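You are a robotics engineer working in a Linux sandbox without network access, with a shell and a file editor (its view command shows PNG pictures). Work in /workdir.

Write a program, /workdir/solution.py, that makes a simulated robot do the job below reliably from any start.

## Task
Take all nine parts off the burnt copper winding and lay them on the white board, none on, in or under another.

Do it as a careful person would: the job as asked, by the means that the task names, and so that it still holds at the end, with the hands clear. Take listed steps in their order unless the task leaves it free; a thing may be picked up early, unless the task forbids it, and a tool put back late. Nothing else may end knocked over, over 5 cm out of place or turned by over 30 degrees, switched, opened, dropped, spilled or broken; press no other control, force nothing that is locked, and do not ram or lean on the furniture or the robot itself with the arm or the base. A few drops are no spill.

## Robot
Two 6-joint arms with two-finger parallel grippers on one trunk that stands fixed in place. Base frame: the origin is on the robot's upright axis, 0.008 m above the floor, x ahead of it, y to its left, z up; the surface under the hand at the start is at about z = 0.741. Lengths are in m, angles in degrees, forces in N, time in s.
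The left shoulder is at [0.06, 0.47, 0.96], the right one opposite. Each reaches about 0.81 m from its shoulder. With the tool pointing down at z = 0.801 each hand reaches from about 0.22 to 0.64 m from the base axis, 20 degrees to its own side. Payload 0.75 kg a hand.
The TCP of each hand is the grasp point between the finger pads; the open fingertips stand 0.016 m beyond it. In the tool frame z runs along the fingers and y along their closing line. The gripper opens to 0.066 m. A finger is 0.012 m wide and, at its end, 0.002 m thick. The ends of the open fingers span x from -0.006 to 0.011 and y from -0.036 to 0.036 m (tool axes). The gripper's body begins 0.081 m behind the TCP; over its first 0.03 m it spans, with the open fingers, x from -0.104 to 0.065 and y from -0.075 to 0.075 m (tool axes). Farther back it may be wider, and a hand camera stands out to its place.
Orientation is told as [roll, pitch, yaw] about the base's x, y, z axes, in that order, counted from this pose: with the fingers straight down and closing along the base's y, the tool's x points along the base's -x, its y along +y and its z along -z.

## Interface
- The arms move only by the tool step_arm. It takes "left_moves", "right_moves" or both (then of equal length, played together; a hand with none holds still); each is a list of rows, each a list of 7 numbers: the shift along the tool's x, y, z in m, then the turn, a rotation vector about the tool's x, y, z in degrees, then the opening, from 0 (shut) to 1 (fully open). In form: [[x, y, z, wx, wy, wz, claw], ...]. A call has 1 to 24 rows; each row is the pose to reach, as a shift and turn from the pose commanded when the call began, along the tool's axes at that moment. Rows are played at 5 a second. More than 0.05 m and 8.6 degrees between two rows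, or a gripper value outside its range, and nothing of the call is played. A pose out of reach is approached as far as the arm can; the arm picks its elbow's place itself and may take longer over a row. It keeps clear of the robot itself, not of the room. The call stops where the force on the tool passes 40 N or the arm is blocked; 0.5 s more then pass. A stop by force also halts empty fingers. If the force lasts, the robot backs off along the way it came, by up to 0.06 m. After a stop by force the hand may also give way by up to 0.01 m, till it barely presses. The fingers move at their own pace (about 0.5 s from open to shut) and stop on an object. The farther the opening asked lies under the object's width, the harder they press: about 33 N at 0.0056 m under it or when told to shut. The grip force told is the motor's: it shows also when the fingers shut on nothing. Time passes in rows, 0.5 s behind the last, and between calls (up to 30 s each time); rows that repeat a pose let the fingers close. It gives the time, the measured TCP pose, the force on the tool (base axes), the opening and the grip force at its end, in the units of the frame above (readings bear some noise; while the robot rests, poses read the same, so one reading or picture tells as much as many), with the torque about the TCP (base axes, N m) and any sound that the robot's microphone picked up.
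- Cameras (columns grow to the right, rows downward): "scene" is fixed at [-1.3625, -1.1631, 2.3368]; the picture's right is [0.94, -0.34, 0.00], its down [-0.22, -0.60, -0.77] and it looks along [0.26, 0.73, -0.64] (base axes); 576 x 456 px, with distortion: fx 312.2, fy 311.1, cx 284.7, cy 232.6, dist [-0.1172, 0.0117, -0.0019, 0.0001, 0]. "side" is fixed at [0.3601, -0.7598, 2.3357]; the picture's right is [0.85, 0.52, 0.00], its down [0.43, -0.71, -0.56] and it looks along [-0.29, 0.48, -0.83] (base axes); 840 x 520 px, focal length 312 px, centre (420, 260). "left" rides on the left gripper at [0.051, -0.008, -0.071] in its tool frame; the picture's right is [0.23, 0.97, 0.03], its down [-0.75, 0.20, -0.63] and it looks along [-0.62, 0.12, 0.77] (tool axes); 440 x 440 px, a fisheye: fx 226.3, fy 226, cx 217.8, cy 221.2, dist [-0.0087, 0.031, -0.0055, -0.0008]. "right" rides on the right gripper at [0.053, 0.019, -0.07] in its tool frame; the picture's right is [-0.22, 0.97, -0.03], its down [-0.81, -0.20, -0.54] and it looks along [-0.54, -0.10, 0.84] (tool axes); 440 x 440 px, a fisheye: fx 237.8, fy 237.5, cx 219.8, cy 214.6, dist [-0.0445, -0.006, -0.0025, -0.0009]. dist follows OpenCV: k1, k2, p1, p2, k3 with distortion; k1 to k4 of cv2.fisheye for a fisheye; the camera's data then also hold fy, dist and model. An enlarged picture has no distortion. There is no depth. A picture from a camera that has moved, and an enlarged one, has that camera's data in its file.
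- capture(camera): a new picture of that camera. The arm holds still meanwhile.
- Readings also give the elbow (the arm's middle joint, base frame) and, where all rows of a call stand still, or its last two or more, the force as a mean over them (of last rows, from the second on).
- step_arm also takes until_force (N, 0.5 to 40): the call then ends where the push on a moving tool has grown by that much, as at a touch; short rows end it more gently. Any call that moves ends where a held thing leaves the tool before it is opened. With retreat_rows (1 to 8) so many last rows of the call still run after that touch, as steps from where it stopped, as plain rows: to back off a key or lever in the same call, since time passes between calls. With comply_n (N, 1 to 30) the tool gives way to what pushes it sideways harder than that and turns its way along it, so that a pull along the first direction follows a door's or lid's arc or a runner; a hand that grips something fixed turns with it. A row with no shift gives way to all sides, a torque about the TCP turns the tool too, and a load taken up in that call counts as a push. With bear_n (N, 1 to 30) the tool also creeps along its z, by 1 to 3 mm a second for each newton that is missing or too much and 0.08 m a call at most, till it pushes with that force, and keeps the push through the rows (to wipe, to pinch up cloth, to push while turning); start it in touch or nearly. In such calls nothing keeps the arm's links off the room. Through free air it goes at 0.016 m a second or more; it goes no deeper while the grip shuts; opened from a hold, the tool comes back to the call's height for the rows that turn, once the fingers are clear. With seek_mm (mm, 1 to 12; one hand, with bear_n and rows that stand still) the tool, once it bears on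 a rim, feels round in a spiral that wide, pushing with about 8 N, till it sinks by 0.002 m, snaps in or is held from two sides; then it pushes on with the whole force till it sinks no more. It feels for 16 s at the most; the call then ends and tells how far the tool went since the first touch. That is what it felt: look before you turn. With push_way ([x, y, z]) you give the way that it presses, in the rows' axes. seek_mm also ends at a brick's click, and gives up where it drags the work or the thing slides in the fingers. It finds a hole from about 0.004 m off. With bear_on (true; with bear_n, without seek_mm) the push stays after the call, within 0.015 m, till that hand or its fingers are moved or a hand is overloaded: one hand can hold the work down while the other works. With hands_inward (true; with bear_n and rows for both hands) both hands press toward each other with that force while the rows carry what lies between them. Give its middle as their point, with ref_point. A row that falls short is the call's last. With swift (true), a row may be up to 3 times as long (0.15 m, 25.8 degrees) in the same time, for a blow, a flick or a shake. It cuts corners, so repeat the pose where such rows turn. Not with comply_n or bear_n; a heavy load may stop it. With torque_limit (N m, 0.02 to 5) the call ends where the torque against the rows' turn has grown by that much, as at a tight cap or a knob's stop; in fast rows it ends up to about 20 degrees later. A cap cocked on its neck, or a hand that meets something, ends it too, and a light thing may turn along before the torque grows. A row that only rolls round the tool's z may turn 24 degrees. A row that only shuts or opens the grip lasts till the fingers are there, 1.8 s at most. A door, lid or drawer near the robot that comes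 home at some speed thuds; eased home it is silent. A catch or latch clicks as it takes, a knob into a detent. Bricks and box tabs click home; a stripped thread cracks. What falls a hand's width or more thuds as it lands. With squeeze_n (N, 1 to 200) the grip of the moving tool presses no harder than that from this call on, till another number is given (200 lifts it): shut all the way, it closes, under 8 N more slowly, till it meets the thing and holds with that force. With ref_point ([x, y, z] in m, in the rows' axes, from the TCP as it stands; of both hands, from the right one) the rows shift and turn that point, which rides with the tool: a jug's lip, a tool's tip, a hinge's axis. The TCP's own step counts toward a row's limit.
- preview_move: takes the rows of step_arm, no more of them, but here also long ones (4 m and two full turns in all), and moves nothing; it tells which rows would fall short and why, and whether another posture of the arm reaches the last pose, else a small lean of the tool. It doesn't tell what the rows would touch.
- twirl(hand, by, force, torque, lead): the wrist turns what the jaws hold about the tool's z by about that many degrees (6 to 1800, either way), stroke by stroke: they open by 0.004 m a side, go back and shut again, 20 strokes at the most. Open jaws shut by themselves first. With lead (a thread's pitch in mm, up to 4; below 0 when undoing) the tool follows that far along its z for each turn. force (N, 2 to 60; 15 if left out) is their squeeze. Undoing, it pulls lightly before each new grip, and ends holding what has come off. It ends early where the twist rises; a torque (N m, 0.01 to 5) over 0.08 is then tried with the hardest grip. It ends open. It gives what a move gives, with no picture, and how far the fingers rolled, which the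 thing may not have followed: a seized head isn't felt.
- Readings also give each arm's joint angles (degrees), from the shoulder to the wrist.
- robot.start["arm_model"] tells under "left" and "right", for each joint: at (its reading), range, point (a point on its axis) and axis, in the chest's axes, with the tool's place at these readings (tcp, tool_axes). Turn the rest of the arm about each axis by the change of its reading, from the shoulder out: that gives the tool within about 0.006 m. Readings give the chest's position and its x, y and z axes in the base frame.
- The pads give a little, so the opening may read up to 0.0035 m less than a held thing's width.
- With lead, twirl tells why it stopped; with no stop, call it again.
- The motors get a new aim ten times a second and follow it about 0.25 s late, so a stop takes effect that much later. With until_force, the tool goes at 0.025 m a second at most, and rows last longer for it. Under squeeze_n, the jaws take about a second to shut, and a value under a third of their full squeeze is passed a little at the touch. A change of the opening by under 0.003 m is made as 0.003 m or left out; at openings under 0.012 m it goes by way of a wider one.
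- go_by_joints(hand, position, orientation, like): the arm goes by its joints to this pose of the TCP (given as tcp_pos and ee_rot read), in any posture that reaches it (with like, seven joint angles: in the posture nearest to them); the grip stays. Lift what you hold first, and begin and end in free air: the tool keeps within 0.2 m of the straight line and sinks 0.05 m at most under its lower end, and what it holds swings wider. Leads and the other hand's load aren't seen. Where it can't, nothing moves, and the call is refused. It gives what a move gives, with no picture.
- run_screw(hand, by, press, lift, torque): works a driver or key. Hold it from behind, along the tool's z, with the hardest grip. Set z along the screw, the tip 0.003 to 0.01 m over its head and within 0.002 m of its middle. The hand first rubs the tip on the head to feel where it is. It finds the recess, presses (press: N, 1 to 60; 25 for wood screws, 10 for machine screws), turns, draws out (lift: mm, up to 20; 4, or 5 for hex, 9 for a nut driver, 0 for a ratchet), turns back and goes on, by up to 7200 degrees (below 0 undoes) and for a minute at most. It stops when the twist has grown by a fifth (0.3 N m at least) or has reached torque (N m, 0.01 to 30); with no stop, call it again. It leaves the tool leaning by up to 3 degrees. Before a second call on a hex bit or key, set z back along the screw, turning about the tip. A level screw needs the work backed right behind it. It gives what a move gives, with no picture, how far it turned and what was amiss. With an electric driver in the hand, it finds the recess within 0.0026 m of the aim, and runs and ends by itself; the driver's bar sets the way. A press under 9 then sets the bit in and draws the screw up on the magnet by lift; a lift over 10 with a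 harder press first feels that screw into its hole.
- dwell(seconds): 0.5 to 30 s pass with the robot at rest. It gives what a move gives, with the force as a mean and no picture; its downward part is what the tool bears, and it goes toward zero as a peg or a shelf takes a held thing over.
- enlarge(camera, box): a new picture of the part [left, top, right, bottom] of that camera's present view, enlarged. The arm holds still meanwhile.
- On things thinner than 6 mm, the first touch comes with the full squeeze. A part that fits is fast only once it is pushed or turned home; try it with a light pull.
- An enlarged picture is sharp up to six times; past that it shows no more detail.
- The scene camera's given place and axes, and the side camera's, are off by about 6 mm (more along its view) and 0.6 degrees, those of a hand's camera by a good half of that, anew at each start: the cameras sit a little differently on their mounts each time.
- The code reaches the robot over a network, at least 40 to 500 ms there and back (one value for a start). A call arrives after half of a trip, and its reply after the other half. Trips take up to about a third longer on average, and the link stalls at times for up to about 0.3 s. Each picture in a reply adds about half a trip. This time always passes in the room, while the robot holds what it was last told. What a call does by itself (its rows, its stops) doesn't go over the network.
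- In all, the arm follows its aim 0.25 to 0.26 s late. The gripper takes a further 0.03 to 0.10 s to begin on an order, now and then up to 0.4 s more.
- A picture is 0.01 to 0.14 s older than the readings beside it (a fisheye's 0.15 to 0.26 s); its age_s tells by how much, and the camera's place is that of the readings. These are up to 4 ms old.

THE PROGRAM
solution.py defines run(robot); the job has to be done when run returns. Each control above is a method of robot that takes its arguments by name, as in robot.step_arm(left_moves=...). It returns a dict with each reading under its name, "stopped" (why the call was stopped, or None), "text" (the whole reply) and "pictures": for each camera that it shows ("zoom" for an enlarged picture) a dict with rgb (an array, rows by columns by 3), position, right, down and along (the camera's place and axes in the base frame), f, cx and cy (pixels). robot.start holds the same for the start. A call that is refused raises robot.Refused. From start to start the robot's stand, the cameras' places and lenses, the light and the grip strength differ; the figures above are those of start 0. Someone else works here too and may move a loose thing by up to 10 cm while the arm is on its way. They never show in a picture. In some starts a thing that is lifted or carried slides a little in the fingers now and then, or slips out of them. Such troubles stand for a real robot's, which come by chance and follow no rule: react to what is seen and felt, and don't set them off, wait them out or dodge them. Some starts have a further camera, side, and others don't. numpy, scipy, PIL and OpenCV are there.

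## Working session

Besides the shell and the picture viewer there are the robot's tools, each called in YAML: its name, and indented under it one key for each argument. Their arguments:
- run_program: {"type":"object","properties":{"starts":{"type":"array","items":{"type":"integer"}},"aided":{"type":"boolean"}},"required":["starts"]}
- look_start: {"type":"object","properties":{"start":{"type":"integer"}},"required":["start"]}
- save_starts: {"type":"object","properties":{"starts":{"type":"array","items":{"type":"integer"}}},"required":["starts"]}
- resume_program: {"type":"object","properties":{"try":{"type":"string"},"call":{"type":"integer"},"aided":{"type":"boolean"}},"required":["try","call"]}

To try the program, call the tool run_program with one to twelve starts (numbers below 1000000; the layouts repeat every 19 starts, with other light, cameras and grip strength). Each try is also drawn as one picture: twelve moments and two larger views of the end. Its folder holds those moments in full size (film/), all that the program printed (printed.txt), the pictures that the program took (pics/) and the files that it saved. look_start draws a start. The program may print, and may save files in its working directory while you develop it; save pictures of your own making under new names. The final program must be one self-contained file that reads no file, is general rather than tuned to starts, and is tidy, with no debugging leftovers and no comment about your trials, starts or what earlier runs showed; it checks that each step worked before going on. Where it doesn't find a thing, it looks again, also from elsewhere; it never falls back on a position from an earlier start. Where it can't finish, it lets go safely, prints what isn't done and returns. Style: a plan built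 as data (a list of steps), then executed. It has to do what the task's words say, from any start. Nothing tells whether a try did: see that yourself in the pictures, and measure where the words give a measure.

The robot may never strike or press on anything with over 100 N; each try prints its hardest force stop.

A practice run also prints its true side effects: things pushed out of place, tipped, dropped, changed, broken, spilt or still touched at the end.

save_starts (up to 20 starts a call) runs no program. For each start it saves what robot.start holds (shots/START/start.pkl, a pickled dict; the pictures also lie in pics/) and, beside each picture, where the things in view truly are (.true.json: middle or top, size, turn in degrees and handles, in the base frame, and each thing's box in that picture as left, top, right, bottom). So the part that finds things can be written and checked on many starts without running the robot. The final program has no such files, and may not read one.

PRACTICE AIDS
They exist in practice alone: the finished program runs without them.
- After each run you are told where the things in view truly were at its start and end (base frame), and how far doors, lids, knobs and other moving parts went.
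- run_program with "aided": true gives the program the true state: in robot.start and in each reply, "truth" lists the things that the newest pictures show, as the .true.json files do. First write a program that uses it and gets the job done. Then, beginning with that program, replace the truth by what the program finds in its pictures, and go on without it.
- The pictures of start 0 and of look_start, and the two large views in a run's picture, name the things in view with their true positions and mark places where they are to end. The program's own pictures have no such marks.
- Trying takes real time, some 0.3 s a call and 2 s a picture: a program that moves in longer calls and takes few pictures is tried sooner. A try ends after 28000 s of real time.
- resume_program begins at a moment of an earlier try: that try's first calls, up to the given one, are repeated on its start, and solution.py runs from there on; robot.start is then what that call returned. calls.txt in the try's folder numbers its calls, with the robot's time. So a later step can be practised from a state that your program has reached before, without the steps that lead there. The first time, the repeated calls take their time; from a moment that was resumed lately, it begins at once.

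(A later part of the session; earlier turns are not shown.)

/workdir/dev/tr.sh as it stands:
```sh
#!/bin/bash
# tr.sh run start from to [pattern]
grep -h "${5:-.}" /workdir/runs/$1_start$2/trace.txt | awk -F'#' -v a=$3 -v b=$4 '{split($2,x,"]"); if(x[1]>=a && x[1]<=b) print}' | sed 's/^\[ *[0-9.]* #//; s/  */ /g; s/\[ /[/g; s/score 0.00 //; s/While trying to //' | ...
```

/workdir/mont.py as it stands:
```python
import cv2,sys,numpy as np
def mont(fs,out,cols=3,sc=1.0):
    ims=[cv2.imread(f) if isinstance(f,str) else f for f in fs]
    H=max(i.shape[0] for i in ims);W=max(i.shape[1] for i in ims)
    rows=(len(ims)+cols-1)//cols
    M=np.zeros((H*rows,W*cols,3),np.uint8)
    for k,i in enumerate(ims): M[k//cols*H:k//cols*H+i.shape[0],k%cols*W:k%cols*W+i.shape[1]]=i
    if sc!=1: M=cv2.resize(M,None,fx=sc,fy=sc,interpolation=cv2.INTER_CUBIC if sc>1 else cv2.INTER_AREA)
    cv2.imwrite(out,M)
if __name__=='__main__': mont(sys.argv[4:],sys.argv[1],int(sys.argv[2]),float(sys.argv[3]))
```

```bash
cd /workdir && cat src/c_arm.py src/h_plan.py
```

```text
# ---------------------------------------------------------------- arms

JOINT_LAG = np.array([0.2, 1.05, 0.45, 0.2, 0.25, 0.27])  # by which friction holds each joint back
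JOINT_SAG = np.array([0.0, -0.6, 0.0, 0.0, 0.0, 0.0])
ROWS_PER_CALL, ROW_SHIFT, ROW_TURN = 24, 0.048, 8.4


def camera_pose(picture):
    axes = np.array([picture["right"], picture["down"], picture["along"]]).T
    return frame(Rotation.from_matrix(axes).as_matrix(), picture["position"])


class Arm:
    """Kinematics and motion of one arm. Its six joints here are: heading, upper arm from upright,
    elbow from straight, forearm roll, wrist bend and tool roll."""

    def __init__(self, robot, side):
        self.robot, self.side, self.reading = robot, side, robot.start
        model = robot.start["arm_model"][side]
        chain = np.array([model["point"][1], model["point"][3], model["point"][5], model["tcp"]])
        self.shoulder = chain[0] + robot.start["chest position"]
        self.lengths = np.linalg.norm(np.diff(chain, axis=0), axis=1)
        upper, fore = unit(np.diff(chain, axis=0))[:2]
        crook = model["at"][3] - np.degrees(np.arccos(upper @ fore))
        ranges = np.delete(model["range"], 2, axis=0) + crook * np.array([[0, 1, -1, 0, 0, 0]]).T
        self.low = np.maximum(ranges[:, 0] + 4, (-100, -40, 17, -120, 14, -168))
        self.high = np.minimum(ranges[:, 1] - 4, (100, 90, 150, 120, 125, 168))
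        self.mount = inverse(self.read_pose) @ camera_pose(robot.start["pictures"][side])
        self.opening, self.hold = self.width, None
        self.forget_command()

    @property
    def read_pose(self):
        axes = Rotation.from_euler("xyz", self.reading[f"{self.side}_ee_rot"], degrees=True).as_matrix()
        return frame(axes, self.reading[f"{self.side}_tcp_pos"]) @ DOWN

    @property
    def read_joints(self):
        return self.joints(self.read_pose)

    @property
    def width(self):
        return self.reading[f"{self.side}_gripper_width"]

    def links(self, joints):
        """The poses of the elbow and of the tool."""
        q = np.moveaxis(joints, -1, 0)
        upper, fore, hand = (shift(z=length) for length in self.lengths)
        elbow = frame(origin=self.shoulder) @ turn(Z, q[0]) @ turn(Y, q[1]) @ upper @ turn(Y, q[2])
        return elbow, elbow @ fore @ turn(Z, q[3]) @ turn(Y, q[4]) @ turn(Z, q[5]) @ hand

    def tool(self, joints):
        return self.links(joints)[1]

    def joints(self, tool):
        """The joints for a pose of the tool; out of reach the elbow comes out straight."""
        upper, fore, hand = self.lengths
        x, y, z = np.moveaxis(place(tool) - hand * tool[..., :3, 2] - self.shoulder, -1, 0)
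        bend = np.arccos(np.clip((x * x + y * y + z * z - upper ** 2 - fore ** 2) / (2 * upper * fore), -1, 1))
        rise = heading(np.hypot(x, y), z) - heading(fore * np.sin(bend), upper + fore * np.cos(bend))
        wrist = turn(Y, -rise - np.degrees(bend)) @ turn(Z, -heading(y, x)) @ tool
        return np.stack([heading(y, x), rise, np.degrees(bend), heading(wrist[..., 1, 2], wrist[..., 0, 2]),
                         180 - lean(wrist), heading(wrist[..., 2, 1], -wrist[..., 2, 0])], -1)

    def strain(self, joints):
        """A cost that grows toward the joints' limits and is infinite beyond them."""
        margin = np.minimum(joints - self.low, self.high - joints)
        near = np.maximum(1 - margin / (10, 10, 35, 60, 20, 25), 0)
        return np.where((margin < 0).any(-1), np.inf, (near ** 2) @ (1, 1, 3, 2, 2, 1))

    def balls(self, joints, width):
        """Centres and radii of balls that cover the hand and the forearm."""
        elbow, tool = self.links(joints)
        hand = hand_balls(width, place(self.mount))
        forearm = np.linspace(0, self.lengths[1], 9)[:-1, None] * Z
        centres = np.concatenate([carry(tool, hand[:, :3]), carry(elbow, forearm)], -2)
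        return centres, np.r_[hand[:, 3], np.full(len(forearm), 0.05)]

    def forget_command(self):
        """Takes the measured pose for the commanded one, as the robot does after a stop."""
        self.command, self.aim = self.read_pose, self.read_joints
        self.way, self.bias = np.zeros(6), JOINT_SAG.copy()

    def send(self, poses):
        """Plays the poses as rows, splitting any step that is too long for one."""
        steps = []
        for start, end in zip([self.command, *poses], poses):
            move, spin = between(start, end)
            count = int(max(np.linalg.norm(move) / ROW_SHIFT, np.linalg.norm(spin) / ROW_TURN)) + 1
            steps += [start @ nudge(np.r_[move, spin] * (i + 1) / count) for i in range(count)]
        claw = min(self.opening / FULL_OPENING, 1.0)
        for first in range(0, len(steps), ROWS_PER_CALL):
            part = steps[first:first + ROWS_PER_CALL]
            rows = [np.hstack([*between(self.command, pose), claw]).tolist() for pose in part]
            try:
                self.reading = self.robot.step_arm(**{f"{self.side}_moves": rows})
            except self.robot.Refused as refusal:
                raise Trouble(f"a move was refused ({refusal})") from refusal
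            self.command = part[-1]
            if self.reading["stopped"]:
                self.forget_command()
                raise Trouble(self.reading["stopped"])

    def follow(self, path):
        """Moves through these joint readings, leading each joint by its friction."""
        commands = []
        for joints in path:
            self.way = np.clip(self.way + (joints - self.aim) / 0.15, -1, 1)
            self.aim = joints
            commands.append(joints + self.bias + JOINT_LAG * self.way)
        self.send(list(self.tool(np.array(commands))))

    def travel(self, corners, pace=1.0):
        """Moves along straight lines in joint space, easing in and out."""
        corners = [self.aim, *corners]
        dense = np.vstack([np.linspace(a, b, 20) for a, b in zip(corners, corners[1:])])
        move, spin = between(self.tool(dense[:-1]), self.tool(dense[1:]))
        rows = np.max([np.linalg.norm(move, axis=1) / 0.04, np.linalg.norm(spin, axis=1) / 7.5,
                       np.abs(np.diff(dense, axis=0)).max(1) / 12], axis=0) / pace
        done = np.r_[0, np.cumsum(rows)]
        speeds = np.r_[0.3, 0.7, np.ones(max(int(done[-1] - 1), 0)), 0.7, 0.3]
        marks = np.cumsum(speeds) * done[-1] / speeds.sum()
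        self.follow(np.stack([np.interp(marks, done, joint) for joint in dense.T], 1))

    def settle(self, tolerance, tries=2):
        """Corrects the command until the tool reads where it was sent."""
        for _ in range(tries):
            move, spin = between(self.read_pose, self.tool(self.aim))
            if np.linalg.norm(move) < tolerance and np.linalg.norm(spin) < 1.2:
                return
            error = np.clip(self.aim - self.read_joints, -3, 3)
            way = np.where(np.abs(error) > 0.15, np.sign(error), self.way)
            self.bias += error - 0.1 * JOINT_LAG * (way - self.way)
            self.way = way
            self.follow([self.aim])

    def set_opening(self, width):
        self.opening = width
        self.send([self.command] * 2)



# ---------------------------------------------------------------- planning moves

# grip: the tool's pose in the coil's frame, at wire[index]; close: whether it is to go close to the others
Hold = namedtuple("Hold", "coil grip index close", defaults=(False,))
Laying = namedtuple("Laying", "cost pose path retreat")
PARKED = np.array([0.0, -8, 85, 0, 98, 0])
GRIP_OPENING, RELEASE_OPENING = 0.030, 0.022
STAND_OFF = 0.05
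LOWERING = MM * np.array([55, 40, 28, 18, 10, 4])
ROCKING = 0.008  # by so much a coil moves toward its head if it rocks onto it
JOINT_WEIGHTS = np.array([1, 1, 0.7, 0.3, 0.4, 0.25])


def cheapest(costs, test, count=1, most=3000):
    """The indices of the cheapest candidates that pass a test, which is run on a batch at a time."""
    order = np.argsort(costs)[:min(np.isfinite(costs).sum(), most)]
    passed = []
    for first in range(0, len(order), 100):
        batch = order[first:first + 100]
        passed += list(batch[test(batch)])
        if len(passed) >= count:
            break
    return passed[:count]


def route(bench, arm, goal):
    """The corners of a short, clear way in joint space."""
    start = arm.aim
    needed = np.minimum(travel_room(bench, arm, np.array([start, goal])) - 2 * MM, 0.02)
    shares = np.sort(RANDOM.beta(0.4, 0.4, (300, 2, 1)), axis=1)
    corners = start + shares * (goal - start)
    corners += RANDOM.uniform(0, 1, (300, 2, 1)) ** 2 * (PARKED - corners) * (0, 1, 1, 0.5, 0.5, 0)
    corners += RANDOM.normal(size=corners.shape) * RANDOM.uniform(0, 10, (300, 1, 1))
    corners[0] = np.linspace(start, goal, 4)[1:3]
    ways = np.concatenate([np.tile(start, (300, 1, 1)), corners, np.tile(goal, (300, 1, 1))], 1)
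    lengths = np.linalg.norm(np.diff(ways, axis=1) * JOINT_WEIGHTS, axis=2)
    for index in np.argsort(lengths.sum(1)):
        if index and not np.isfinite(arm.strain(corners[index])).all():
            continue
        done = np.r_[0, np.cumsum(lengths[index])]
        marks = np.linspace(0, done[-1], int(done[-1] / 1.5) + 2)
        joints = np.stack([np.interp(marks, done, joint) for joint in ways[index].T], 1)
        wanted = np.minimum(np.minimum(needed[0] + 0.001 * marks, needed[1] + 0.001 * marks[::-1]), 0.02)
        if (travel_room(bench, arm, joints) >= wanted).all():
            return ways[index, 1:]
    raise Trouble(f"no clear way for the {arm.side} arm")


def viewpoint(bench, arm, target, distance, earlier):
    """Joints at which the camera looks down at a point, past the fingers and unlike the earlier views."""
    slant, bearing, roll, factor = grid(np.arange(0, 51, 10), np.arange(0, 360, 30), np.arange(0, 360, 30), (1, 1.25, 1.5))
    sight = turn(Z, bearing) @ turn(Y, slant) @ turn(Z, roll) @ shift(z=distance * factor) @ DOWN
    eyes = frame(origin=target) @ sight
    joints = bench.joints(arm, eyes @ turn(Y, 15) @ frame(origin=-place(arm.mount)))
    costs = arm.strain(joints) + (slant / 25) ** 2 + 3 * (factor - 1)
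    costs += np.linalg.norm((joints - arm.aim) * JOINT_WEIGHTS, axis=1) / 60
    for view in earlier:
        apart = np.linalg.norm(place(eyes) - place(bench.camera(view)), axis=1) / distance
        costs += 4 * np.maximum(1 - apart / 0.5, 0) + np.maximum(1 - np.abs(joints[:, 5] - view.joints[5]) / 70, 0)
    best = cheapest(costs, lambda batch: travel_room(bench, arm, joints[batch]) > 0.03)
    if not best:
        raise Trouble(f"no place for the {arm.side} hand to look from")
    return joints[best[0]]


def lift_height(bench, coil):
    """How far a coil has to rise to come clear of everything round it."""
    heights = np.arange(0.055, 0.22, 0.005)
    clear = coil_room(bench, coil, shift(z=heights) @ coil.pose) > 0.012
    return heights[clear.argmax() if clear.any() else -1]


def grip_options(bench, coil):
    """Grips across the coil's wire, each as deep as the fingertips have room for: their places along the
    wire, the tool's poses in the coil's frame, and their costs."""
    seated = coil.state == "seated"
    indices = [coil.crown] if seated else np.arange(2, len(coil.line) - 2, 2)
    index, roll, tilt = grid(indices, np.arange(-180, 180, 7.5 if seated else 15), np.arange(-40, 41, 10))
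    along = coil.tangents[index]
    across = unit(X - along * along[:, :1])
    bars = frame(np.stack([along, across, np.cross(along, across)], -1), coil.wire[index]) @ turn(X, roll) @ turn(Y, tilt)
    upright = lean(coil.pose @ bars) < 62
    index, tilt, bars = index[upright], tilt[upright], bars[upright]
    depths = MM * np.arange(3, 16.1, 0.5)
    z, x, y = grid(depths, (-HALF_TIP, HALF_TIP), np.array([-1, -0.45, 0.45, 1]) * (GRIP_OPENING / 2 + MM))
    tips = clearance(bench, carry(coil.pose @ bars, np.stack([x, y, z], 1)), coil).reshape(len(bars), len(depths), -1)
    fitting = np.cumprod(tips.min(2) > TOUCH, axis=1).sum(1)
    depth = depths[fitting - 1]
    torque = np.cross(coil.points.mean(0) - coil.points[index], Z)[:, None] @ (coil.pose @ bars)[:, :3, :3]
    costs = (tilt / 30) ** 2 + (lean(coil.pose @ bars) / 50) ** 2
    if seated:
        costs += np.where(depth > 11 * MM, (16 - depth / MM) / 2, np.inf)
    else:
        costs += np.where(fitting > 0, (8 * MM / depth) ** 2, np.inf) + ((torque[:, 0] / (0.06, 0.015, 0.04)) ** 2).sum(1)
    grips = [bars @ turn(Z, flip) @ frame(origin=depth[:, None] * Z - FINGERTIP) for flip in (0, 180)]
    return np.tile(index, 2), np.vstack(grips), np.tile(costs, 2)


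def holds(bench, arm, coil, options):
    """The best few unlike grips that this arm can reach, approach and lift, each after its cost."""
    index, grips, costs = options
    tools = coil.pose @ grips
    stages = [tools, tools @ shift(z=-STAND_OFF / 3), tools @ shift(z=-STAND_OFF), shift(z=lift_height(bench, coil)) @ tools]
    joints = bench.joints(arm, np.array(stages))
    costs = costs + arm.strain(joints).mean(0) + np.abs(joints[0, :, 5]) / 300
    fingers, own = finger_points(GRIP_OPENING), cKDTree(coil.wire)

    def clear(batch):
        spared = own.query(carry(grips[batch], fingers))[0].min(1) > coil.radius + 3 * MM
        return spared & (room(bench, arm, joints[:, batch], GRIP_OPENING, coil).min(0) > 0)

    chosen = []
    for best in cheapest(costs, clear, count=150):
        if all(np.linalg.norm(between(grips[best], grips[other])[1]) > 14 for other in chosen):
            chosen.append(best)
    return [(costs[best], Hold(coil, grips[best], index[best])) for best in chosen[:12]]


def crowding(bench, outline):
    """How much a rectangle is in the way: how far it lies from the board's corner farthest from the
    stator and the robot."""
    away = np.sign(bench.state[BOARD_Y] - bench.state[STATOR_Y])
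    corners = carry(inverse(bench.board), outline)
    return -40 * (away * corners[..., 1]).min(-1) - 25 * corners[..., 0].min(-1)


def places(bench, coil, close):
    """Free places on the board and their costs: either close to the other coils, or roomy."""
    step, yaws = (0.008, np.arange(0, 360, 90)) if close else (0.02, np.arange(0, 360, 15))
    x, y, yaw = grid(*(np.arange(-half + 0.04, half - 0.04, step) for half in bench.board_half), yaws)
    poses = np.vstack([bench.board @ shift(x, y) @ turn(Z, yaw) @ rest for rest in coil.rests])
    outlines = coil.outline(poses)
    rocking = (coil.layer == "lower") & (poses[:, 2, 0] > 0.95)
    outlines[rocking, 2:] += ROCKING * poses[rocking, None, :3, 2]
    margin, apart = board_margin(bench, outlines), neighbour_gap(bench, coil, outlines)
    spare = np.min([margin, apart, outlines[..., 0].min(1) - DECK_FRONT + 0.01], axis=0)
    if close:
        costs = crowding(bench, outlines) + 1500 * np.maximum(0.018 - spare, 0)
    else:
        costs = 12 * np.maximum(1 - spare / 0.05, 0) ** 2 + rocking
    return poses[spare > 0.008], costs[spare > 0.008]


def plan_laying(bench, arm, hold, free_places):
    """The best way to lay a held coil on one of the places, or None.

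    A hand that leans far cannot get low enough, and its lower finger would drag the coil along. So the
    legs' ends touch down first, and the head is lowered on an arc while the wire rolls between the pads."""
    coil, (poses, costs) = hold.coil, free_places
    bar, foot = coil.wire[hold.index], coil.wire[0] * (1, 0, 1)
    rolls = (0, 15, 30, 45, 60) if abs(coil.tangents[hold.index, 1]) > 0.9 else (0,)
    hand = hand_balls(RELEASE_OPENING, place(arm.mount))
    best = None
    for rest, roll in product(coil.rests, rolls):
        sense = np.sign(rest[2, 0])
        rolled = about(bar, turn(Y, sense * roll)) @ hold.grip
        on_feet = rest[2, 2] > -0.3
        tilts = np.arange(0, 14 if on_feet else 0.1, 0.5)
        raised = about(foot, turn(Y, sense * tilts)) @ rolled
        fitting = (carry(rest @ raised, hand[:, :3])[..., 2] - hand[:, 3]).min(1) > -TOUCH
        if not fitting.any() or roll and not on_feet:
            continue
        tilt, release = tilts[fitting.argmax()], raised[fitting.argmax()]
        arc = carry(about(foot, turn(Y, sense * (tilt + np.linspace(roll, 0, roll // 4 + 1)))), bar[None])[:, 0]
        descent = frame(origin=arc - arc[-1]) @ release
        alike = np.flatnonzero(poses[:, 2, :3] @ rest[2, :3] > 0.999)
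        if lean(rest @ release) > 58 or not len(alike):
            continue
        first, last = poses[alike] @ descent[0], poses[alike] @ release
        joints = bench.joints(arm, np.array([shift(z=LOWERING[0]) @ first, first, last, last @ shift(z=-STAND_OFF)]))
        total = costs[alike] + arm.strain(joints).mean(0) + roll / 30 + tilt / 8
        total += (max(lean(rest @ release) - 40, 0) / 8) ** 2
        total[total >= (best.cost if best else np.inf)] = np.inf
        for index in cheapest(total, lambda batch: room(bench, arm, joints[:, batch], RELEASE_OPENING, coil).min(0) > 0, most=600):
            pose = poses[alike[index]]
            path = np.vstack([shift(z=LOWERING) @ first[index], pose @ descent])
            best = Laying(total[index], pose, path, last[index] @ shift(z=-STAND_OFF * np.array([0.08, 0.2, 0.4, 0.7, 1])))
    return best


def plan_transfer(bench, coil):
    """The arm and the hold with which a coil is best taken and then laid down."""
    options = grip_options(bench, coil)
    for close in (True, False) if coil.state == "lying" else (False,):
        plans, free_places = [], places(bench, coil, close)
        least = np.min(free_places[1], initial=np.inf)
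        for arm in bench.arms:
            for cost, hold in holds(bench, arm, coil, options):
                cost += sum(2 for side, grip in coil.failed_grips
                            if side == arm.side and np.linalg.norm(between(grip, hold.grip)[1]) < 20)
                if cost + least < min((plan[0] for plan in plans), default=np.inf):
                    laying = plan_laying(bench, arm, hold, free_places)
                    if laying:
                        plans.append((cost + laying.cost, arm, hold._replace(close=close)))
        if plans:
            return min(plans, key=lambda plan: plan[0])[1:]
    raise Trouble(f"no hand can both grip {coil} and lay it down")
```

```bash
cd /workdir && dev/tr.sh 008 9 330 460 'PRINT\|LAY\|stopped\|let_go\|locate' | cut -c1-150; ls runs/008_start9 runs/008_start9/film; ls runs/008_start9/pics | sed -n '75,100p'
```

```text
331] lay.slide l 6 p [395 -11 811] e [10.8 -11.2 45.6] F [-2.5, 3.2, 2.8] w 3.1 stopped in row 6 (left hand): the force on the tool passed its limit a
331] PRINT tidy the board: stopped in row 6 (left hand): the force on the tool passed its limit at 46 N (the readings are from after the stop); the co
332] LAY cost 1.8 rows 10 lean 34 drop 16 [432.8 -1.7 749.7] face -1.0 [-64.7 58.8 70.6 48.6 38.3 10.2]
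338] lay.slide l 6 p [394 -9 811] e [9.5 -10.5 46.2] F [-0.6, 2.7, 1.3] w 2.9 stopped in row 6 (left hand): the force on the tool passed its limit at 
338] PRINT tidy the board: stopped in row 6 (left hand): the force on the tool passed its limit at 40 N (the readings are from after the stop); the co
339] LAY cost 1.8 rows 10 lean 34 drop 16 [432.6 -1.8 750.1] face -1.0 [-64.7 58.8 70.6 48.5 38.4 10.3]
345] lay.slide l 6 p [394 -9 811] e [9.5 -10.1 45.5] F [-2.0, 0.7, 2.7] w 2.9 stopped in row 6 (left hand): the force on the tool passed its limit at 
345] PRINT tidy the board: stopped in row 6 (left hand): the force on the tool passed its limit at 41 N (the readings are from after the stop); the co
346] LAY cost 1.8 rows 10 lean 34 drop 16 [432.1 -2.1 750.3] face -1.0 [-67. 64.6 58.4 44.7 52.6 1.6]
352] lay.slide l 6 p [395 -18 813] e [9.8 -8.8 45.6] F [-2.3, 1.8, 2.9] w 2.9 stopped in row 6 (left hand): the force on the tool passed its limit at 
352] PRINT tidy the board: stopped in row 6 (left hand): the force on the tool passed its limit at 40 N (the readings are from after the stop); the co
353] LAY cost 1.8 rows 10 lean 34 drop 16 [432.1 -2.1 750.2] face -1.0 [-67. 64.6 58.4 44.7 52.6 1.6]
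359] lay.slide l 6 p [396 -19 813] e [10.5 -9.6 45.5] F [1.1, -7.1, 1.6] w 2.9 stopped in row 6 (left hand): the force on the tool passed its limit at
359] PRINT tidy the board: stopped in row 6 (left hand): the force on the tool passed its limit at 41 N (the readings are from after the stop); the co
360] PRINT Could not tidy the board.
360] LAY cost 1.8 rows 10 lean 34 drop 16 [432. -2.1 750.1] face -1.0 [-67. 64.6 58.4 44.7 52.6 1.6]
366] lay.slide l 6 p [394 -18 813] e [9.3 -8.8 45.3] F [-2.6, 3.2, 3.7] w 2.9 stopped in row 6 (left hand): the force on the tool passed its limit at 
366] PRINT take off the lower coil from 180 degrees: stopped in row 6 (left hand): the force on the tool passed its limit at 40 N (the readings are fr
367] LAY cost 1.8 rows 10 lean 34 drop 16 [431.8 -2. 749.9] face -1.0 [-67. 64.5 58.5 44.7 52.6 1.6]
373] lay.slide l 6 p [395 -18 813] e [9.8 -8.5 45.7] F [-1.7, 3.8, 0.7] w 2.9 stopped in row 6 (left hand): the force on the tool passed its limit at 
373] PRINT take off the lower coil from 180 degrees: stopped in row 6 (left hand): the force on the tool passed its limit at 40 N (the readings are fr
374] LAY cost 1.8 rows 10 lean 34 drop 16 [430.9 -1.5 750.4] face -1.0 [-64.8 58.6 70.9 48.7 38.3 10. ]
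380] lay.slide l 6 p [392 -8 810] e [7.7 -9.8 44.8] F [-2.0, 2.1, 2.1] w 2.6 stopped in row 6 (left hand): the force on the tool passed its limit at 4
380] PRINT take off the lower coil from 180 degrees: stopped in row 6 (left hand): the force on the tool passed its limit at 41 N (the readings are fr
381] LAY cost 1.8 rows 10 lean 34 drop 16 [430.7 -1.3 750.5] face -1.0 [-64.8 58.6 70.9 48.7 38.3 10. ]
387] lay.slide l 6 p [394 -10 810] e [10.2 -11.7 44.4] F [-2.4, 3.0, 1.8] w 2.6 stopped in row 6 (left hand): the force on the tool passed its limit a
387] PRINT take off the lower coil from 180 degrees: stopped in row 6 (left hand): the force on the tool passed its limit at 41 N (the readings are fr
388] LAY cost 1.8 rows 10 lean 34 drop 16 [430.8 -1.4 750.5] face -1.0 [-64.8 58.6 70.9 48.7 38.3 10.1]
394] lay.slide l 6 p [393 -9 810] e [9.5 -10.9 44.3] F [-2.1, 1.9, 2.3] w 2.6 stopped in row 6 (left hand): the force on the tool passed its limit at 
394] PRINT take off the lower coil from 180 degrees: stopped in row 6 (left hand): the force on the tool passed its limit at 40 N (the readings are fr
395] PRINT Could not take off the lower coil from 180 degrees.
395] LAY cost 1.8 rows 10 lean 34 drop 16 [430.8 -1.4 750.6] face -1.0 [-64.8 58.6 70.9 48.7 38.3 10.1]
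401] lay.slide l 6 p [392 -8 810] e [8.4 -9.8 44.1] F [-0.5, -4.3, 2.9] w 2.6 stopped in row 6 (left hand): the force on the tool passed its limit at 
401] PRINT tidy the board: stopped in row 6 (left hand): the force on the tool passed its limit at 40 N (the readings are from after the stop); the co
402] LAY cost 1.8 rows 10 lean 34 drop 16 [430.8 -1.4 750.6] face -1.0 [-64.8 58.7 70.8 48.7 38.4 10.1]
408] lay.slide l 6 p [393 -9 810] e [9.1 -10.6 44.4] F [-0.2, 0.7, 2.1] w 2.6 stopped in row 6 (left hand): the force on the tool passed its limit at 
408] PRINT tidy the board: stopped in row 6 (left hand): the force on the tool passed its limit at 40 N (the readings are from after the stop); the co
409] LAY cost 1.8 rows 10 lean 34 drop 15 [430.8 -1.4 750.6] face -1.0 [-64.7 58.7 70.8 48.7 38.4 10.1]
415] lay.slide l 6 p [394 -11 809] e [10.2 -12.6 43.8] F [0.9, -6.1, 2.5] w 2.6 stopped in row 6 (left hand): the force on the tool passed its limit a
415] PRINT tidy the board: stopped in row 6 (left hand): the force on the tool passed its limit at 40 N (the readings are from after the stop); the co
416] LAY cost 1.8 rows 10 lean 34 drop 15 [430.8 -1.4 750.5] face -1.0 [-64.7 58.7 70.8 48.7 38.4 10.1]
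422] lay.slide l 6 p [392 -8 809] e [8.7 -10.5 43.6] F [-2.0, 2.0, 2.9] w 2.6 stopped in row 6 (left hand): the force on the tool passed its limit at 
422] PRINT tidy the board: stopped in row 6 (left hand): the force on the tool passed its limit at 40 N (the readings are from after the stop); the co
423] LAY cost 1.8 rows 10 lean 34 drop 16 [430.8 -1.4 750.5] face -1.0 [-64.7 58.7 70.8 48.7 38.4 10.1]
429] lay.slide l 6 p [394 -10 809] e [10.5 -11.4 43.4] F [-1.4, 0.1, 3.2] w 2.3 stopped in row 6 (left hand): the force on the tool passed its limit a
429] PRINT tidy the board: stopped in row 6 (left hand): the force on the tool passed its limit at 40 N (the readings are from after the stop); the co
430] PRINT Could not tidy the board.
430] LAY cost 1.8 rows 10 lean 34 drop 16 [430.8 -1.4 750.5] face -1.0 [-64.7 58.7 70.8 48.7 38.4 10.1]
436] lay.slide l 6 p [393 -9 808] e [9.2 -11.3 43.1] F [-2.0, 2.1, 2.8] w 2.3 stopped in row 6 (left hand): the force on the tool passed its limit at 
436] PRINT take off the lower coil from 240 degrees: stopped in row 6 (left hand): the force on the tool passed its limit at 40 N (the readings are fr
437] LAY cost 1.8 rows 10 lean 34 drop 16 [430.8 -1.4 750.5] face -1.0 [-64.7 58.7 70.8 48.7 38.4 10.1]
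457] LAY cost 4.6 rows 7 lean 41 drop 16 [510.2 40.9 749.9] face -1.0 [-59.1 64.7 61.8 57.4 46. -2.5]
runs/008_start9:
calls.txt
film
film.png
log.pkl
pics
printed.txt
snap.pkl
solution.py
trace.txt

runs/008_start9/film:
00_0s.png
01_47s.png
02_89s.png
03_114s.png
04_167s.png
05_236s.png
06_333s.png
07_464s.png
08_641s.png
09_750s.png
10_881s.png
11_993s.png
166_right.json
166_right.png
175_right.json
175_right.png
184_right.json
184_right.png
186_right.json
186_right.png
191_left.json
191_left.png
200_left.json
200_left.png
209_right.json
209_right.png
212_right.json
212_right.png
214_right.json
214_right.png
224_right.json
224_right.png
233_right.json
233_right.png
235_right.json
235_right.png
239_left.json
239_left.png
```

```bash
cd /workdir && cat src/a_geometry.py src/b_shapes.py src/f_room.py
```

```text
"""Pull the nine burnt coils out of a motor's stator and lay them apart on the white board.

The hand cameras find the stator and the board, and calibrate the arms against them. Each coil is
gripped by its head, drawn straight out of its slots (the upper layer first) and laid flat on a roomy
part of the board. From there it is moved into a close pack, which keeps room for the next one.

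Lengths are in metres, angles in degrees, and poses are 4 x 4 matrices (or stacks of them).
"""
from collections import namedtuple
from itertools import product

import cv2
import numpy as np
from scipy.interpolate import PchipInterpolator
from scipy.spatial import cKDTree
from scipy.spatial.transform import Rotation

MM = 0.001
X, Y, Z = np.eye(3)
RANDOM = np.random.default_rng(0)


class Trouble(Exception):
    """A step has not worked; the text says what was seen or felt."""


# ---------------------------------------------------------------- geometry

def unit(v):
    return v / (np.linalg.norm(v, axis=-1, keepdims=True) + 1e-12)


def frame(axes=np.eye(3), origin=np.zeros(3)):
    axes, origin = np.asarray(axes), np.asarray(origin)
    pose = np.zeros(np.broadcast_shapes(axes.shape[:-2], origin.shape[:-1]) + (4, 4))
    pose[..., :3, :3], pose[..., :3, 3], pose[..., 3, 3] = axes, origin, 1
    return pose


def shift(x=0.0, y=0.0, z=0.0):
    return frame(origin=np.stack(np.broadcast_arrays(x, y, z), -1))


def rotation(vector):
    matrix = Rotation.from_rotvec(np.reshape(vector, (-1, 3)), degrees=True).as_matrix()
    return frame(matrix.reshape(np.shape(vector)[:-1] + (3, 3)))


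def turn(axis, angle):
    return rotation(np.asarray(angle, float)[..., None] * axis)


def nudge(six):
    """The pose that shifts by the first three numbers and turns by the last three."""
    return frame(origin=six[..., :3]) @ rotation(six[..., 3:])


def about(point, motion):
    return frame(origin=point) @ motion @ frame(origin=-point)


def inverse(pose):
    axes = np.swapaxes(pose[..., :3, :3], -1, -2)
    return frame(axes, -(axes @ pose[..., :3, 3:])[..., 0])


def place(pose):
    return pose[..., :3, 3]


def carry(pose, points):
    return points @ np.swapaxes(pose[..., :3, :3], -1, -2) + pose[..., None, :3, 3]


def between(a, b):
    """Shift and rotation vector from pose a to pose b, in a's axes."""
    step = inverse(a) @ b
    return place(step), Rotation.from_matrix(step[..., :3, :3]).as_rotvec(degrees=True)


def heading(y, x):
    return np.degrees(np.arctan2(y, x))


def polar(radius, angle, z=0.0):
    radius, angle, z = np.broadcast_arrays(radius, np.radians(angle), z)
    return np.stack([radius * np.cos(angle), radius * np.sin(angle), z], -1).reshape(-1, 3)


def grid(*axes):
    return [a.ravel() for a in np.meshgrid(*axes, indexing="ij")]


def outside(*excess):
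    """Signed distance from a box, given how far a point lies beyond each pair of its faces."""
    excess = np.stack(np.broadcast_arrays(*excess))
    return np.linalg.norm(np.maximum(excess, 0), axis=0) + np.minimum(excess.max(0), 0)


def lean(tool):
    """How far the fingers point away from straight down."""
    return np.degrees(np.arccos(np.clip(-tool[..., 2, 2], -1, 1)))


DOWN = turn(Y, 180)


# ---------------------------------------------------------------- shapes

FULL_OPENING = 0.066
FINGERTIP = np.array([0.003, 0.0, 0.016])
HALF_TIP = 0.006
# Sections through one finger in the tool frame: z, x from, x to, y from, y to.
FINGER = MM * np.array([(16, -3, 9, 0, 2.5), (-22, -15, 17, 3, 19), (-32, -19, 21, 4, 40),
                        (-81, -25, 22, 4, 42)])
DECK_FRONT, DECK_BELOW_CHEST, DECK_SHADOW = 0.20, 0.14, 0.05

# The stator's proportions, about the middle of its top face; its size is measured at run time.
BORE, SLOT_END, SLOT_HALF, CORE, FINS = 0.0593, 0.0768, 0.0055, 0.0998, 0.123
HEIGHT, PLATE_HALF, PLATE_TOP, CLAMP, CLAMP_TOP = 0.122, 0.1357, -0.1122, 0.103, -0.072
LEG_PLANE, LEG_DEPTH = 0.0655, 0.068
BOARD_SIZE, BOARD_THICKNESS = (0.42, 0.38), 0.009

# Half of a coil's centre line, from a leg's end to the crown: outward, sideways, upward.
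UPPER_LINE = [(0, 27.3, -64), (0, 27.3, 0), (0.2, 27.5, 13.3), (0.4, 26.7, 31.6), (2.5, 20.4, 45.8),
              (4.9, 9.6, 52.4), (6, 0, 53.3)]
LOWER_LINE = [(0, 27.3, -64), (0.5, 27.5, 0), (4.4, 28.9, 9.5), (11, 29.7, 16.7), (20.3, 25, 22.6),
              (25.1, 11.7, 25.7), (25.8, 0, 26)]
WIRE_RADIUS = 0.0058
# How far a coil is tipped when at rest. A lower one on its back may rock onto its bent head.
RESTS = {"upper": (87, -90), "lower": (74, -91, -128)}
# The upper coils bridge the lower ones, so they come first. Angles count from the winding's gap.
SEATS = [("upper", a) for a in (270, 210, 150, 90)] + [("lower", a) for a in (60, 300, 120, 180, 240)]


def centre_line(half, count=61):
    knots = MM * np.array(half + [(u, -v, w) for u, v, w in half[-2::-1]])
    along = np.r_[0, np.cumsum(np.linalg.norm(np.diff(knots, axis=0), axis=1))]
    return PchipInterpolator(along, knots)(np.linspace(0, along[-1], count))


def finger_points(width, heights=(16, 11, 6, 0, -7, -14, -22, -32, -45, -60, -81)):
    """Points on the skin of both fingers at this opening, in the tool frame."""
    points = []
    for z in MM * np.array(heights):
        x0, x1, y0, y1 = (np.interp(-z, -FINGER[:, 0], column) for column in FINGER.T[1:])
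        points += product((x0, (x0 + x1) / 2, x1), (y0, y1), (z,))
    points = np.array(points) + Y * width / 2
    return np.vstack([points, points * (1, -1, 1)])


def hand_balls(width, camera):
    """Balls (x, y, z, radius) that cover the fingers, rail, camera brackets and wrist, with a margin
    that grows from the fingertips back."""
    fingers = finger_points(width)
    rail = [(x, y, -0.096, 0.02) for x in (-0.018, 0.012) for y in np.linspace(-0.05, 0.05, 5)]
    bracket = [(x, y, z, 0.02) for x in (-0.055, -0.09) for y in (-0.012, 0.012) for z in (-0.103, -0.13)]
    stalk = [(*camera, 0.015), (*(camera + (0.02, 0, -0.11)) / 2, 0.012)]
    wrist = [(0, 0, z, 0.036) for z in (-0.125, -0.15, -0.175, -0.2)]
    balls = np.vstack([np.c_[fingers, np.zeros(len(fingers))], rail, bracket, stalk, wrist])
    balls[:, 3] += np.minimum(2 * MM + 0.08 * (FINGERTIP[2] - balls[:, 2]), 0.012)
    return balls


Edges = namedtuple("Edges", "point along bright colour groove")


def edges(*groups):
    """Joins groups of edge points: where, along what, toward the brighter side, weights of red,
    green and blue, and whether it is a dark groove rather than a step."""
    columns = [[np.broadcast_to(value, group[0].shape) for value in group] for group in groups]
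    point, along, bright, colour, groove = (np.vstack(column) for column in zip(*columns))
    return Edges(point, along, bright, colour, groove[:, 0])


def square_edges(half, z, count, outward, colour):
    for angle in (0, 90, 180, 270):
        normal, along = polar(1, angle), polar(1, angle + 90)
        steps = np.linspace(-0.88, 0.88, count)[:, None]
        yield half * (normal + steps * along) + z * Z, along, outward * normal, colour, False


def stator_edges():
    ring = np.arange(0, 360, 3.0)
    groups = [(polar(CORE, ring), polar(1, ring + 90), polar(1, ring), (0, 0.5, 0.5), False)]
    empty, grey = np.array([-52.5, -22.5, -7.5, 7.5, 22.5, 52.5]), (0.4, 0.4, 0.2)
    angle = sum(grid(empty, (-2, 0, 2)))
    groups.append((polar(SLOT_END, angle), polar(1, angle + 90), polar(1, angle), grey, False))
    angle, radius, side = grid(empty, (0.069, 0.073), (-90, 90))
    flank = polar(radius, angle) + polar(SLOT_HALF, angle + side)
    groups.append((flank, polar(1, angle), polar(1, angle + side), grey, False))
    angle, z = grid(np.arange(7.5, 360, 15), -np.arange(0.008, 0.07, 0.012))
    groups.append((polar(BORE, angle, z), Z, polar(1, angle + 90), (0.6, 0.2, 0.2), True))
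    return edges(*groups, *square_edges(PLATE_HALF, PLATE_TOP, 18, 1, (1, 0.3, -0.8)))


def finger_edges(width):
    outline = [((8.8, 3, 14), (16.1, 18.4, -22), X, 16), ((5, 0, 15.9), (-2, 0.4, 15.5), Z, 4),
               ((-2.1, 0.4, 13), (-20.8, 5.4, -40), -X, 16)]
    groups = []
    for side, (a, b, bright, count) in product((1, -1), outline):
        a, b = (MM * np.array([a, b]) + Y * width / 2) * (1, side, 1)
        groups.append((np.linspace(a, b, count), unit(b - a), bright, (0.3, 0.4, 0.3), False))
    return edges(*groups)


STATOR_EDGES = stator_edges()
PLATE_EDGES = np.flatnonzero(STATOR_EDGES.point[:, 2] == PLATE_TOP)
BOARD_EDGES = edges(*square_edges(0.5, 0, 30, -1, (0, 0, 1.5)))


class Coil:
    """One hairpin coil. Its frame has x out of the stator, y along its head and z up its legs."""

    def __init__(self, bench, layer, angle):
        self.bench, self.layer, self.angle = bench, layer, angle
        self.line = centre_line(UPPER_LINE if layer == "upper" else LOWER_LINE)
        self.tangents = unit(np.gradient(self.line, axis=0))
        self.crown = len(self.line) // 2
        self.state = "seated"  # then: held, lying (at rest on the board), astray (in any other pose) or lost
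        self.last_pose = None
        self.drawn = False  # whether its legs have been out of the slots
        self.views, self.failed_grips = [], []  # pictures since it was lost; grips that did not hold
        self.tries = 0  # how often the robot has set out to move it

    def __str__(self):
        return f"the {self.layer} coil from {self.angle} degrees"

    def bridges(self, other):
        return self.layer == "upper" and abs(self.angle - other.angle) == 30

    def lose(self, *views):
        self.last_pose, self.state, self.views = self.pose, "lost", list(views)

    @property
    def loose(self):
        return self.state in ("lying", "astray")

    @property
    def wire(self):
        return self.line * self.bench.scale

    @property
    def radius(self):
        return WIRE_RADIUS * self.bench.scale

    @property
    def seat(self):
        return self.bench.stator @ turn(Z, self.angle) @ shift(x=LEG_PLANE * self.bench.scale)

    @property
    def pose(self):
        return self.seat if self.last_pose is None else self.last_pose

    @property
    def points(self):
        return carry(self.pose, self.wire)

    @property
    def rests(self):
        """Its ways to lie on the plane z = 0, centred on the origin and lengthwise along x."""
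        poses = turn(Y, RESTS[self.layer])
        points = carry(poses, self.wire)
        low, high = points.min(1).T, points.max(1).T
        return shift(-(low[0] + high[0]) / 2, 0, self.radius - low[2]) @ poses

    def outline(self, pose):
        """The corners of the rectangle that it covers when it lies at this pose."""
        foot, crown = self.wire[0] * (1, 0, 1) - self.radius * Z, self.wire[self.crown] + self.radius * Z
        half = (self.wire[:, 1].max() + self.radius) * Y
        return carry(pose, np.array([foot - half, foot + half, crown + half, crown - half]))


def gap(a, b):
    """How far apart rectangles lie, seen from above; below zero they overlap."""
    a, b = np.broadcast_arrays(a[..., :2], b[..., :2])
    axes = unit(np.concatenate([np.diff(r[..., :3, :], axis=-2) for r in (a, b)], -2))
    a, b = (r @ np.swapaxes(axes, -1, -2) for r in (a, b))
    return np.maximum(a.min(-2) - b.max(-2), b.min(-2) - a.max(-2)).max(-1)



# ---------------------------------------------------------------- free room

TOUCH = 2.5 * MM  # the fingers' margin is waived for the board and the table
DROOP = 0.025  # by so much a held coil may hang lower than it was gripped
TALL, LOW = 0.22, 0.03  # heights allowed for whatever stands at the back and lies at the front


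def clearance(bench, points, without=None):
    """How far points lie from the nearest thing, leaving out the coil `without`."""
    x, y, z = np.moveaxis(points, -1, 0)
    height = z - bench.state[TABLE]
    robot = np.minimum(outside(x - DECK_FRONT, z - bench.deck_top), np.hypot(x, y) - 0.08)
    if len(bench.found) < 2:
        return np.min([robot, height - TALL, 0.58 - x], axis=0)
    u, v, w = np.moveaxis(carry(inverse(bench.board), points), -1, 0)
    beyond = np.abs(u) - bench.board_half[0], np.abs(v) - bench.board_half[1]
    ground = np.minimum(height, outside(*beyond, w)) + TOUCH
    wall = bench.board_half[0] + 0.03 - u
    a, b, c = np.moveaxis(carry(inverse(bench.stator), points) / bench.scale, -1, 0)
    a, b, radius = np.abs(a), np.abs(b), np.hypot(a, b)
    stator = bench.scale * np.min([outside(np.maximum(BORE - radius, radius - FINS), c),
                                   outside(a - PLATE_HALF, b - PLATE_HALF, c - PLATE_TOP),
                                   outside(np.hypot(a - CLAMP, b - CLAMP) - 0.025, c - CLAMP_TOP)], axis=0)
    aside = 0.2 - radius * bench.scale, 0.15 - outside(*beyond)
    back = np.minimum(bench.state[STATOR_X] - x, outside(*(0.08 + margin for margin in aside)))
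    others = np.minimum(outside(*aside, back, height - TALL), outside(*aside, height - LOW))
    copper = cKDTree(bench.copper(without)).query(points, distance_upper_bound=0.09)[0] - WIRE_RADIUS * bench.scale
    return np.min([robot, ground, wall, stator, others, copper], axis=0)


def room(bench, arm, joints, width, without=None):
    """The least clearance of the hand and forearm at these joint readings."""
    centres, radii = arm.balls(joints + bench.offsets(arm), width)
    return (clearance(bench, centres, without) - radii).min(-1)


def coil_room(bench, coil, poses):
    return clearance(bench, carry(poses, coil.wire[::3]), coil).min(-1) - coil.radius


def travel_room(bench, arm, joints):
    """The least clearance of the arm and of what it holds."""
    least = room(bench, arm, joints, max(arm.width, arm.opening))
    if arm.hold:
        poses = arm.tool(joints + bench.offsets(arm)) @ inverse(arm.hold.grip)
        least = np.minimum(least, coil_room(bench, arm.hold.coil, poses) - DROOP)
    return least


def board_margin(bench, outline):
    """How far inside the board's edge a rectangle stays."""
    return (bench.board_half - np.abs(carry(inverse(bench.board), outline)[..., :2])).min((-1, -2))


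def neighbour_gap(bench, coil, outline):
    """How far a rectangle stays from all the other loose coils."""
    gaps = [gap(outline, other.outline(other.pose)) for other in bench.coils
            if other is not coil and other.loose]
    return np.min([np.ones(outline.shape[:-2]), *gaps], axis=0)


def lies_well(bench, coil):
    """Whether a coil lies wholly on the board and apart from the others."""
    if coil.state != "lying":
        return False
    outline = coil.outline(coil.pose)
    return board_margin(bench, outline) > 4 * MM and neighbour_gap(bench, coil, outline) > 4 * MM
```

```bash
cd /workdir && ls runs/008_start9/pics | grep png | tr '\n' ' '; python mont.py tmp/m.png 4 1 runs/008_start9/pics/{285,292,299,306}_left.png runs/008_start9/film/{08_641s,09_750s}.png 2>&1 | tail -1; dev/tr.sh 008 9 436 456 | cut -c1-160
```

```text
000_left.png 000_right.png 000_scene.png 004_left.png 006_left.png 008_left.png 012_right.png 015_right.png 018_right.png 021_right.png 023_right.png 027_right.png 030_right.png 034_left.png 036_left.png 040_left.png 043_left.png 047_left.png 057_left.png 068_right.png 071_right.png 073_right.png 081_right.png 089_right.png 092_right.png 096_left.png 105_left.png 116_right.png 118_right.png 121_right.png 130_right.png 137_right.png 139_right.png 143_left.png 152_left.png 162_right.png 164_right.png 166_right.png 175_right.png 184_right.png 186_right.png 191_left.png 200_left.png 209_right.png 212_right.png 214_right.png 224_right.png 233_right.png 235_right.png 239_left.png 246_left.png 255_right.png 257_right.png 259_right.png 269_right.png 276_right.png 278_right.png 282_left.png 292_left.png 302_right.png 304_right.png 306_right.png 316_right.png 322_right.png 324_right.png 328_left.png 335_left.png 342_left.png 350_left.png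 357_left.png 364_left.png 371_left.png 379_left.png 386_left.png 393_left.png 401_left.png 408_left.png 415_left.png 422_left.png 430_left.png 437_left.png 444_left.png 451_left.png 459_left.png 466_left.png 473_left.png 480_left.png 488_left.png 496_left.png 499_left.png 501_left.png 509_left.png 517_left.png 520_left.png 523_right.png 534_right.png 540_right.png 542_right.png 545_left.png 552_left.png 560_left.png 563_left.png 565_left.png 572_left.png 580_left.png 582_left.png 585_right.png 587_right.png 590_right.png 593_left.png 600_left.png 608_right.png 611_right.png 613_right.png 615_right.png 617_right.png AttributeError: 'NoneType' object has no attribute 'shape'
436] lay.slide l 6 p [393 -9 808] e [9.2 -11.3 43.1] F [-2.0, 2.1, 2.8] w 2.3 stopped in row 6 (left hand): the force on the tool passed its limit at 40 N (the 
436] PRINT take off the lower coil from 240 degrees: stopped in row 6 (left hand): the force on the tool passed its limit at 40 N (the readings are from after t
437] recover.slide l 6 p [364 0 849] e [-0.5 1.2 -0.4] F [7.1, -15.5, -7.8] w 2.1 
437] LAY cost 1.8 rows 10 lean 34 drop 16 [430.8 -1.4 750.5] face -1.0 [-64.7 58.7 70.8 48.7 38.4 10.1]
438] lay.go l 4 p [392 2 845] e [0.4 1.1 3.9] F [-7.8, 15.0, 1.4] w 2.1 
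439] look left True {'board': 27} play [-0.3 0.2 0. -0.1 -0.2 -0.1] 0.2s
440] lay.slide l 4 p [393 3 808] e [2.1 2. 4.3] F [1.1, -2.6, 3.9] w 2.1 
441] lay.settle l 1 p [392 0 808] e [0.7 -1.5 4. ] F [0.7, 0.3, 8.3] w 2.3 
442] lay.settle l 1 p [392 0 808] e [0.9 -1.5 4.1] F [0.4, 4.1, 10.9] w 2.1 
443] lay.slide l 6 p [394 -8 808] e [10.2 -10.4 43.2] F [-4.9, 10.9, 37.6] w 2.6 
444] lay.set_opening l 2 p [383 1 764] e [-1.2 -1. -1.4] F [-0.6, -2.4, 8.2] w 21.3 
445] lay.slide l 5 p [355 9 799] e [-3. 0.5 -8.2] F [6.4, -13.8, -8.4] w 21.6 
446] go l 13 p [363 -4 898] e [-1.6 0.9 -8.2] F [-0.2, 0.2, -7.2] w 66.0 
447] look left True {'stator': 13, 'board': 32} play [0.5 0.3 -1.2 0.3 0.1 0.3] 0.2s
448] go l 24 p [409 41 876] e [-32.4 -19.5 -17.1] F [-15.3, 15.3, -1.9] w 66.0 
449] go l 15 p [441 60 889] e [-0.4 -1.3 -4.1] F [-18.4, 14.3, -0.8] w 66.0 
450] look left True {'stator': 131, 'board': 14} play [-1.2 0. 1.5 0. -0.1 0.2] 0.2s
450] FIT flat lower 120 2 score -0.28 shown 1.00 agree 0.43 c [391.9 8.1 772. ] dir -164 tilt 128 face 0.79 | true lower d [35.9 14.1 25. ] yaw -149.0 tilt 73 |
450] FIT wide lower 120 2 score 0.53 shown 1.00 agree 1.00 c [370.5 -3.9 749.8] dir -149 tilt 74 face -0.96 | true lower d [14.5 2.1 2.8] yaw -149.0 tilt 73 | o
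450] PLAN lower 240 seated left i 30 depth 16.0 lean 23 beta 0 [-33.8 33.5 89.5 -22.8 60.2 13.6] 0.5s
451] pick.go l 19 p [378 200 905] e [-0.7 -0.2 -4.1] F [14.0, -7.9, -2.4] w 29.9 
452] look left True {'stator': 61, 'board': 31} play [-2. -0.4 0.1 -0. 0.2 -0.3] 0.2s
453] pick.slide l 4 p [369 191 884] e [-2.4 -1.8 -1.8] F [0.9, -0.3, 5.9] w 29.9 
454] pick.settle l 1 p [371 193 885] e [-1.1 0. -1.5] F [-10.9, 8.2, -0.2] w 29.9 
455] pick.slide l 5 p [366 184 863] e [-0.6 -0.6 0. ] F [3.2, 0.0, 5.9] w 29.9 
456] pick.set_opening l 2 p [366 185 862] e [-0.3 0.3 -1.2] F [2.4, 2.0, 6.8] w 8.1 
```

```bash
cd /workdir && python mont.py tmp/m.png 3 1.3 runs/008_start9/pics/{328,335,342,350,496,499}_left.png 2>&1 | tail -1
```

```text
(no output)
```

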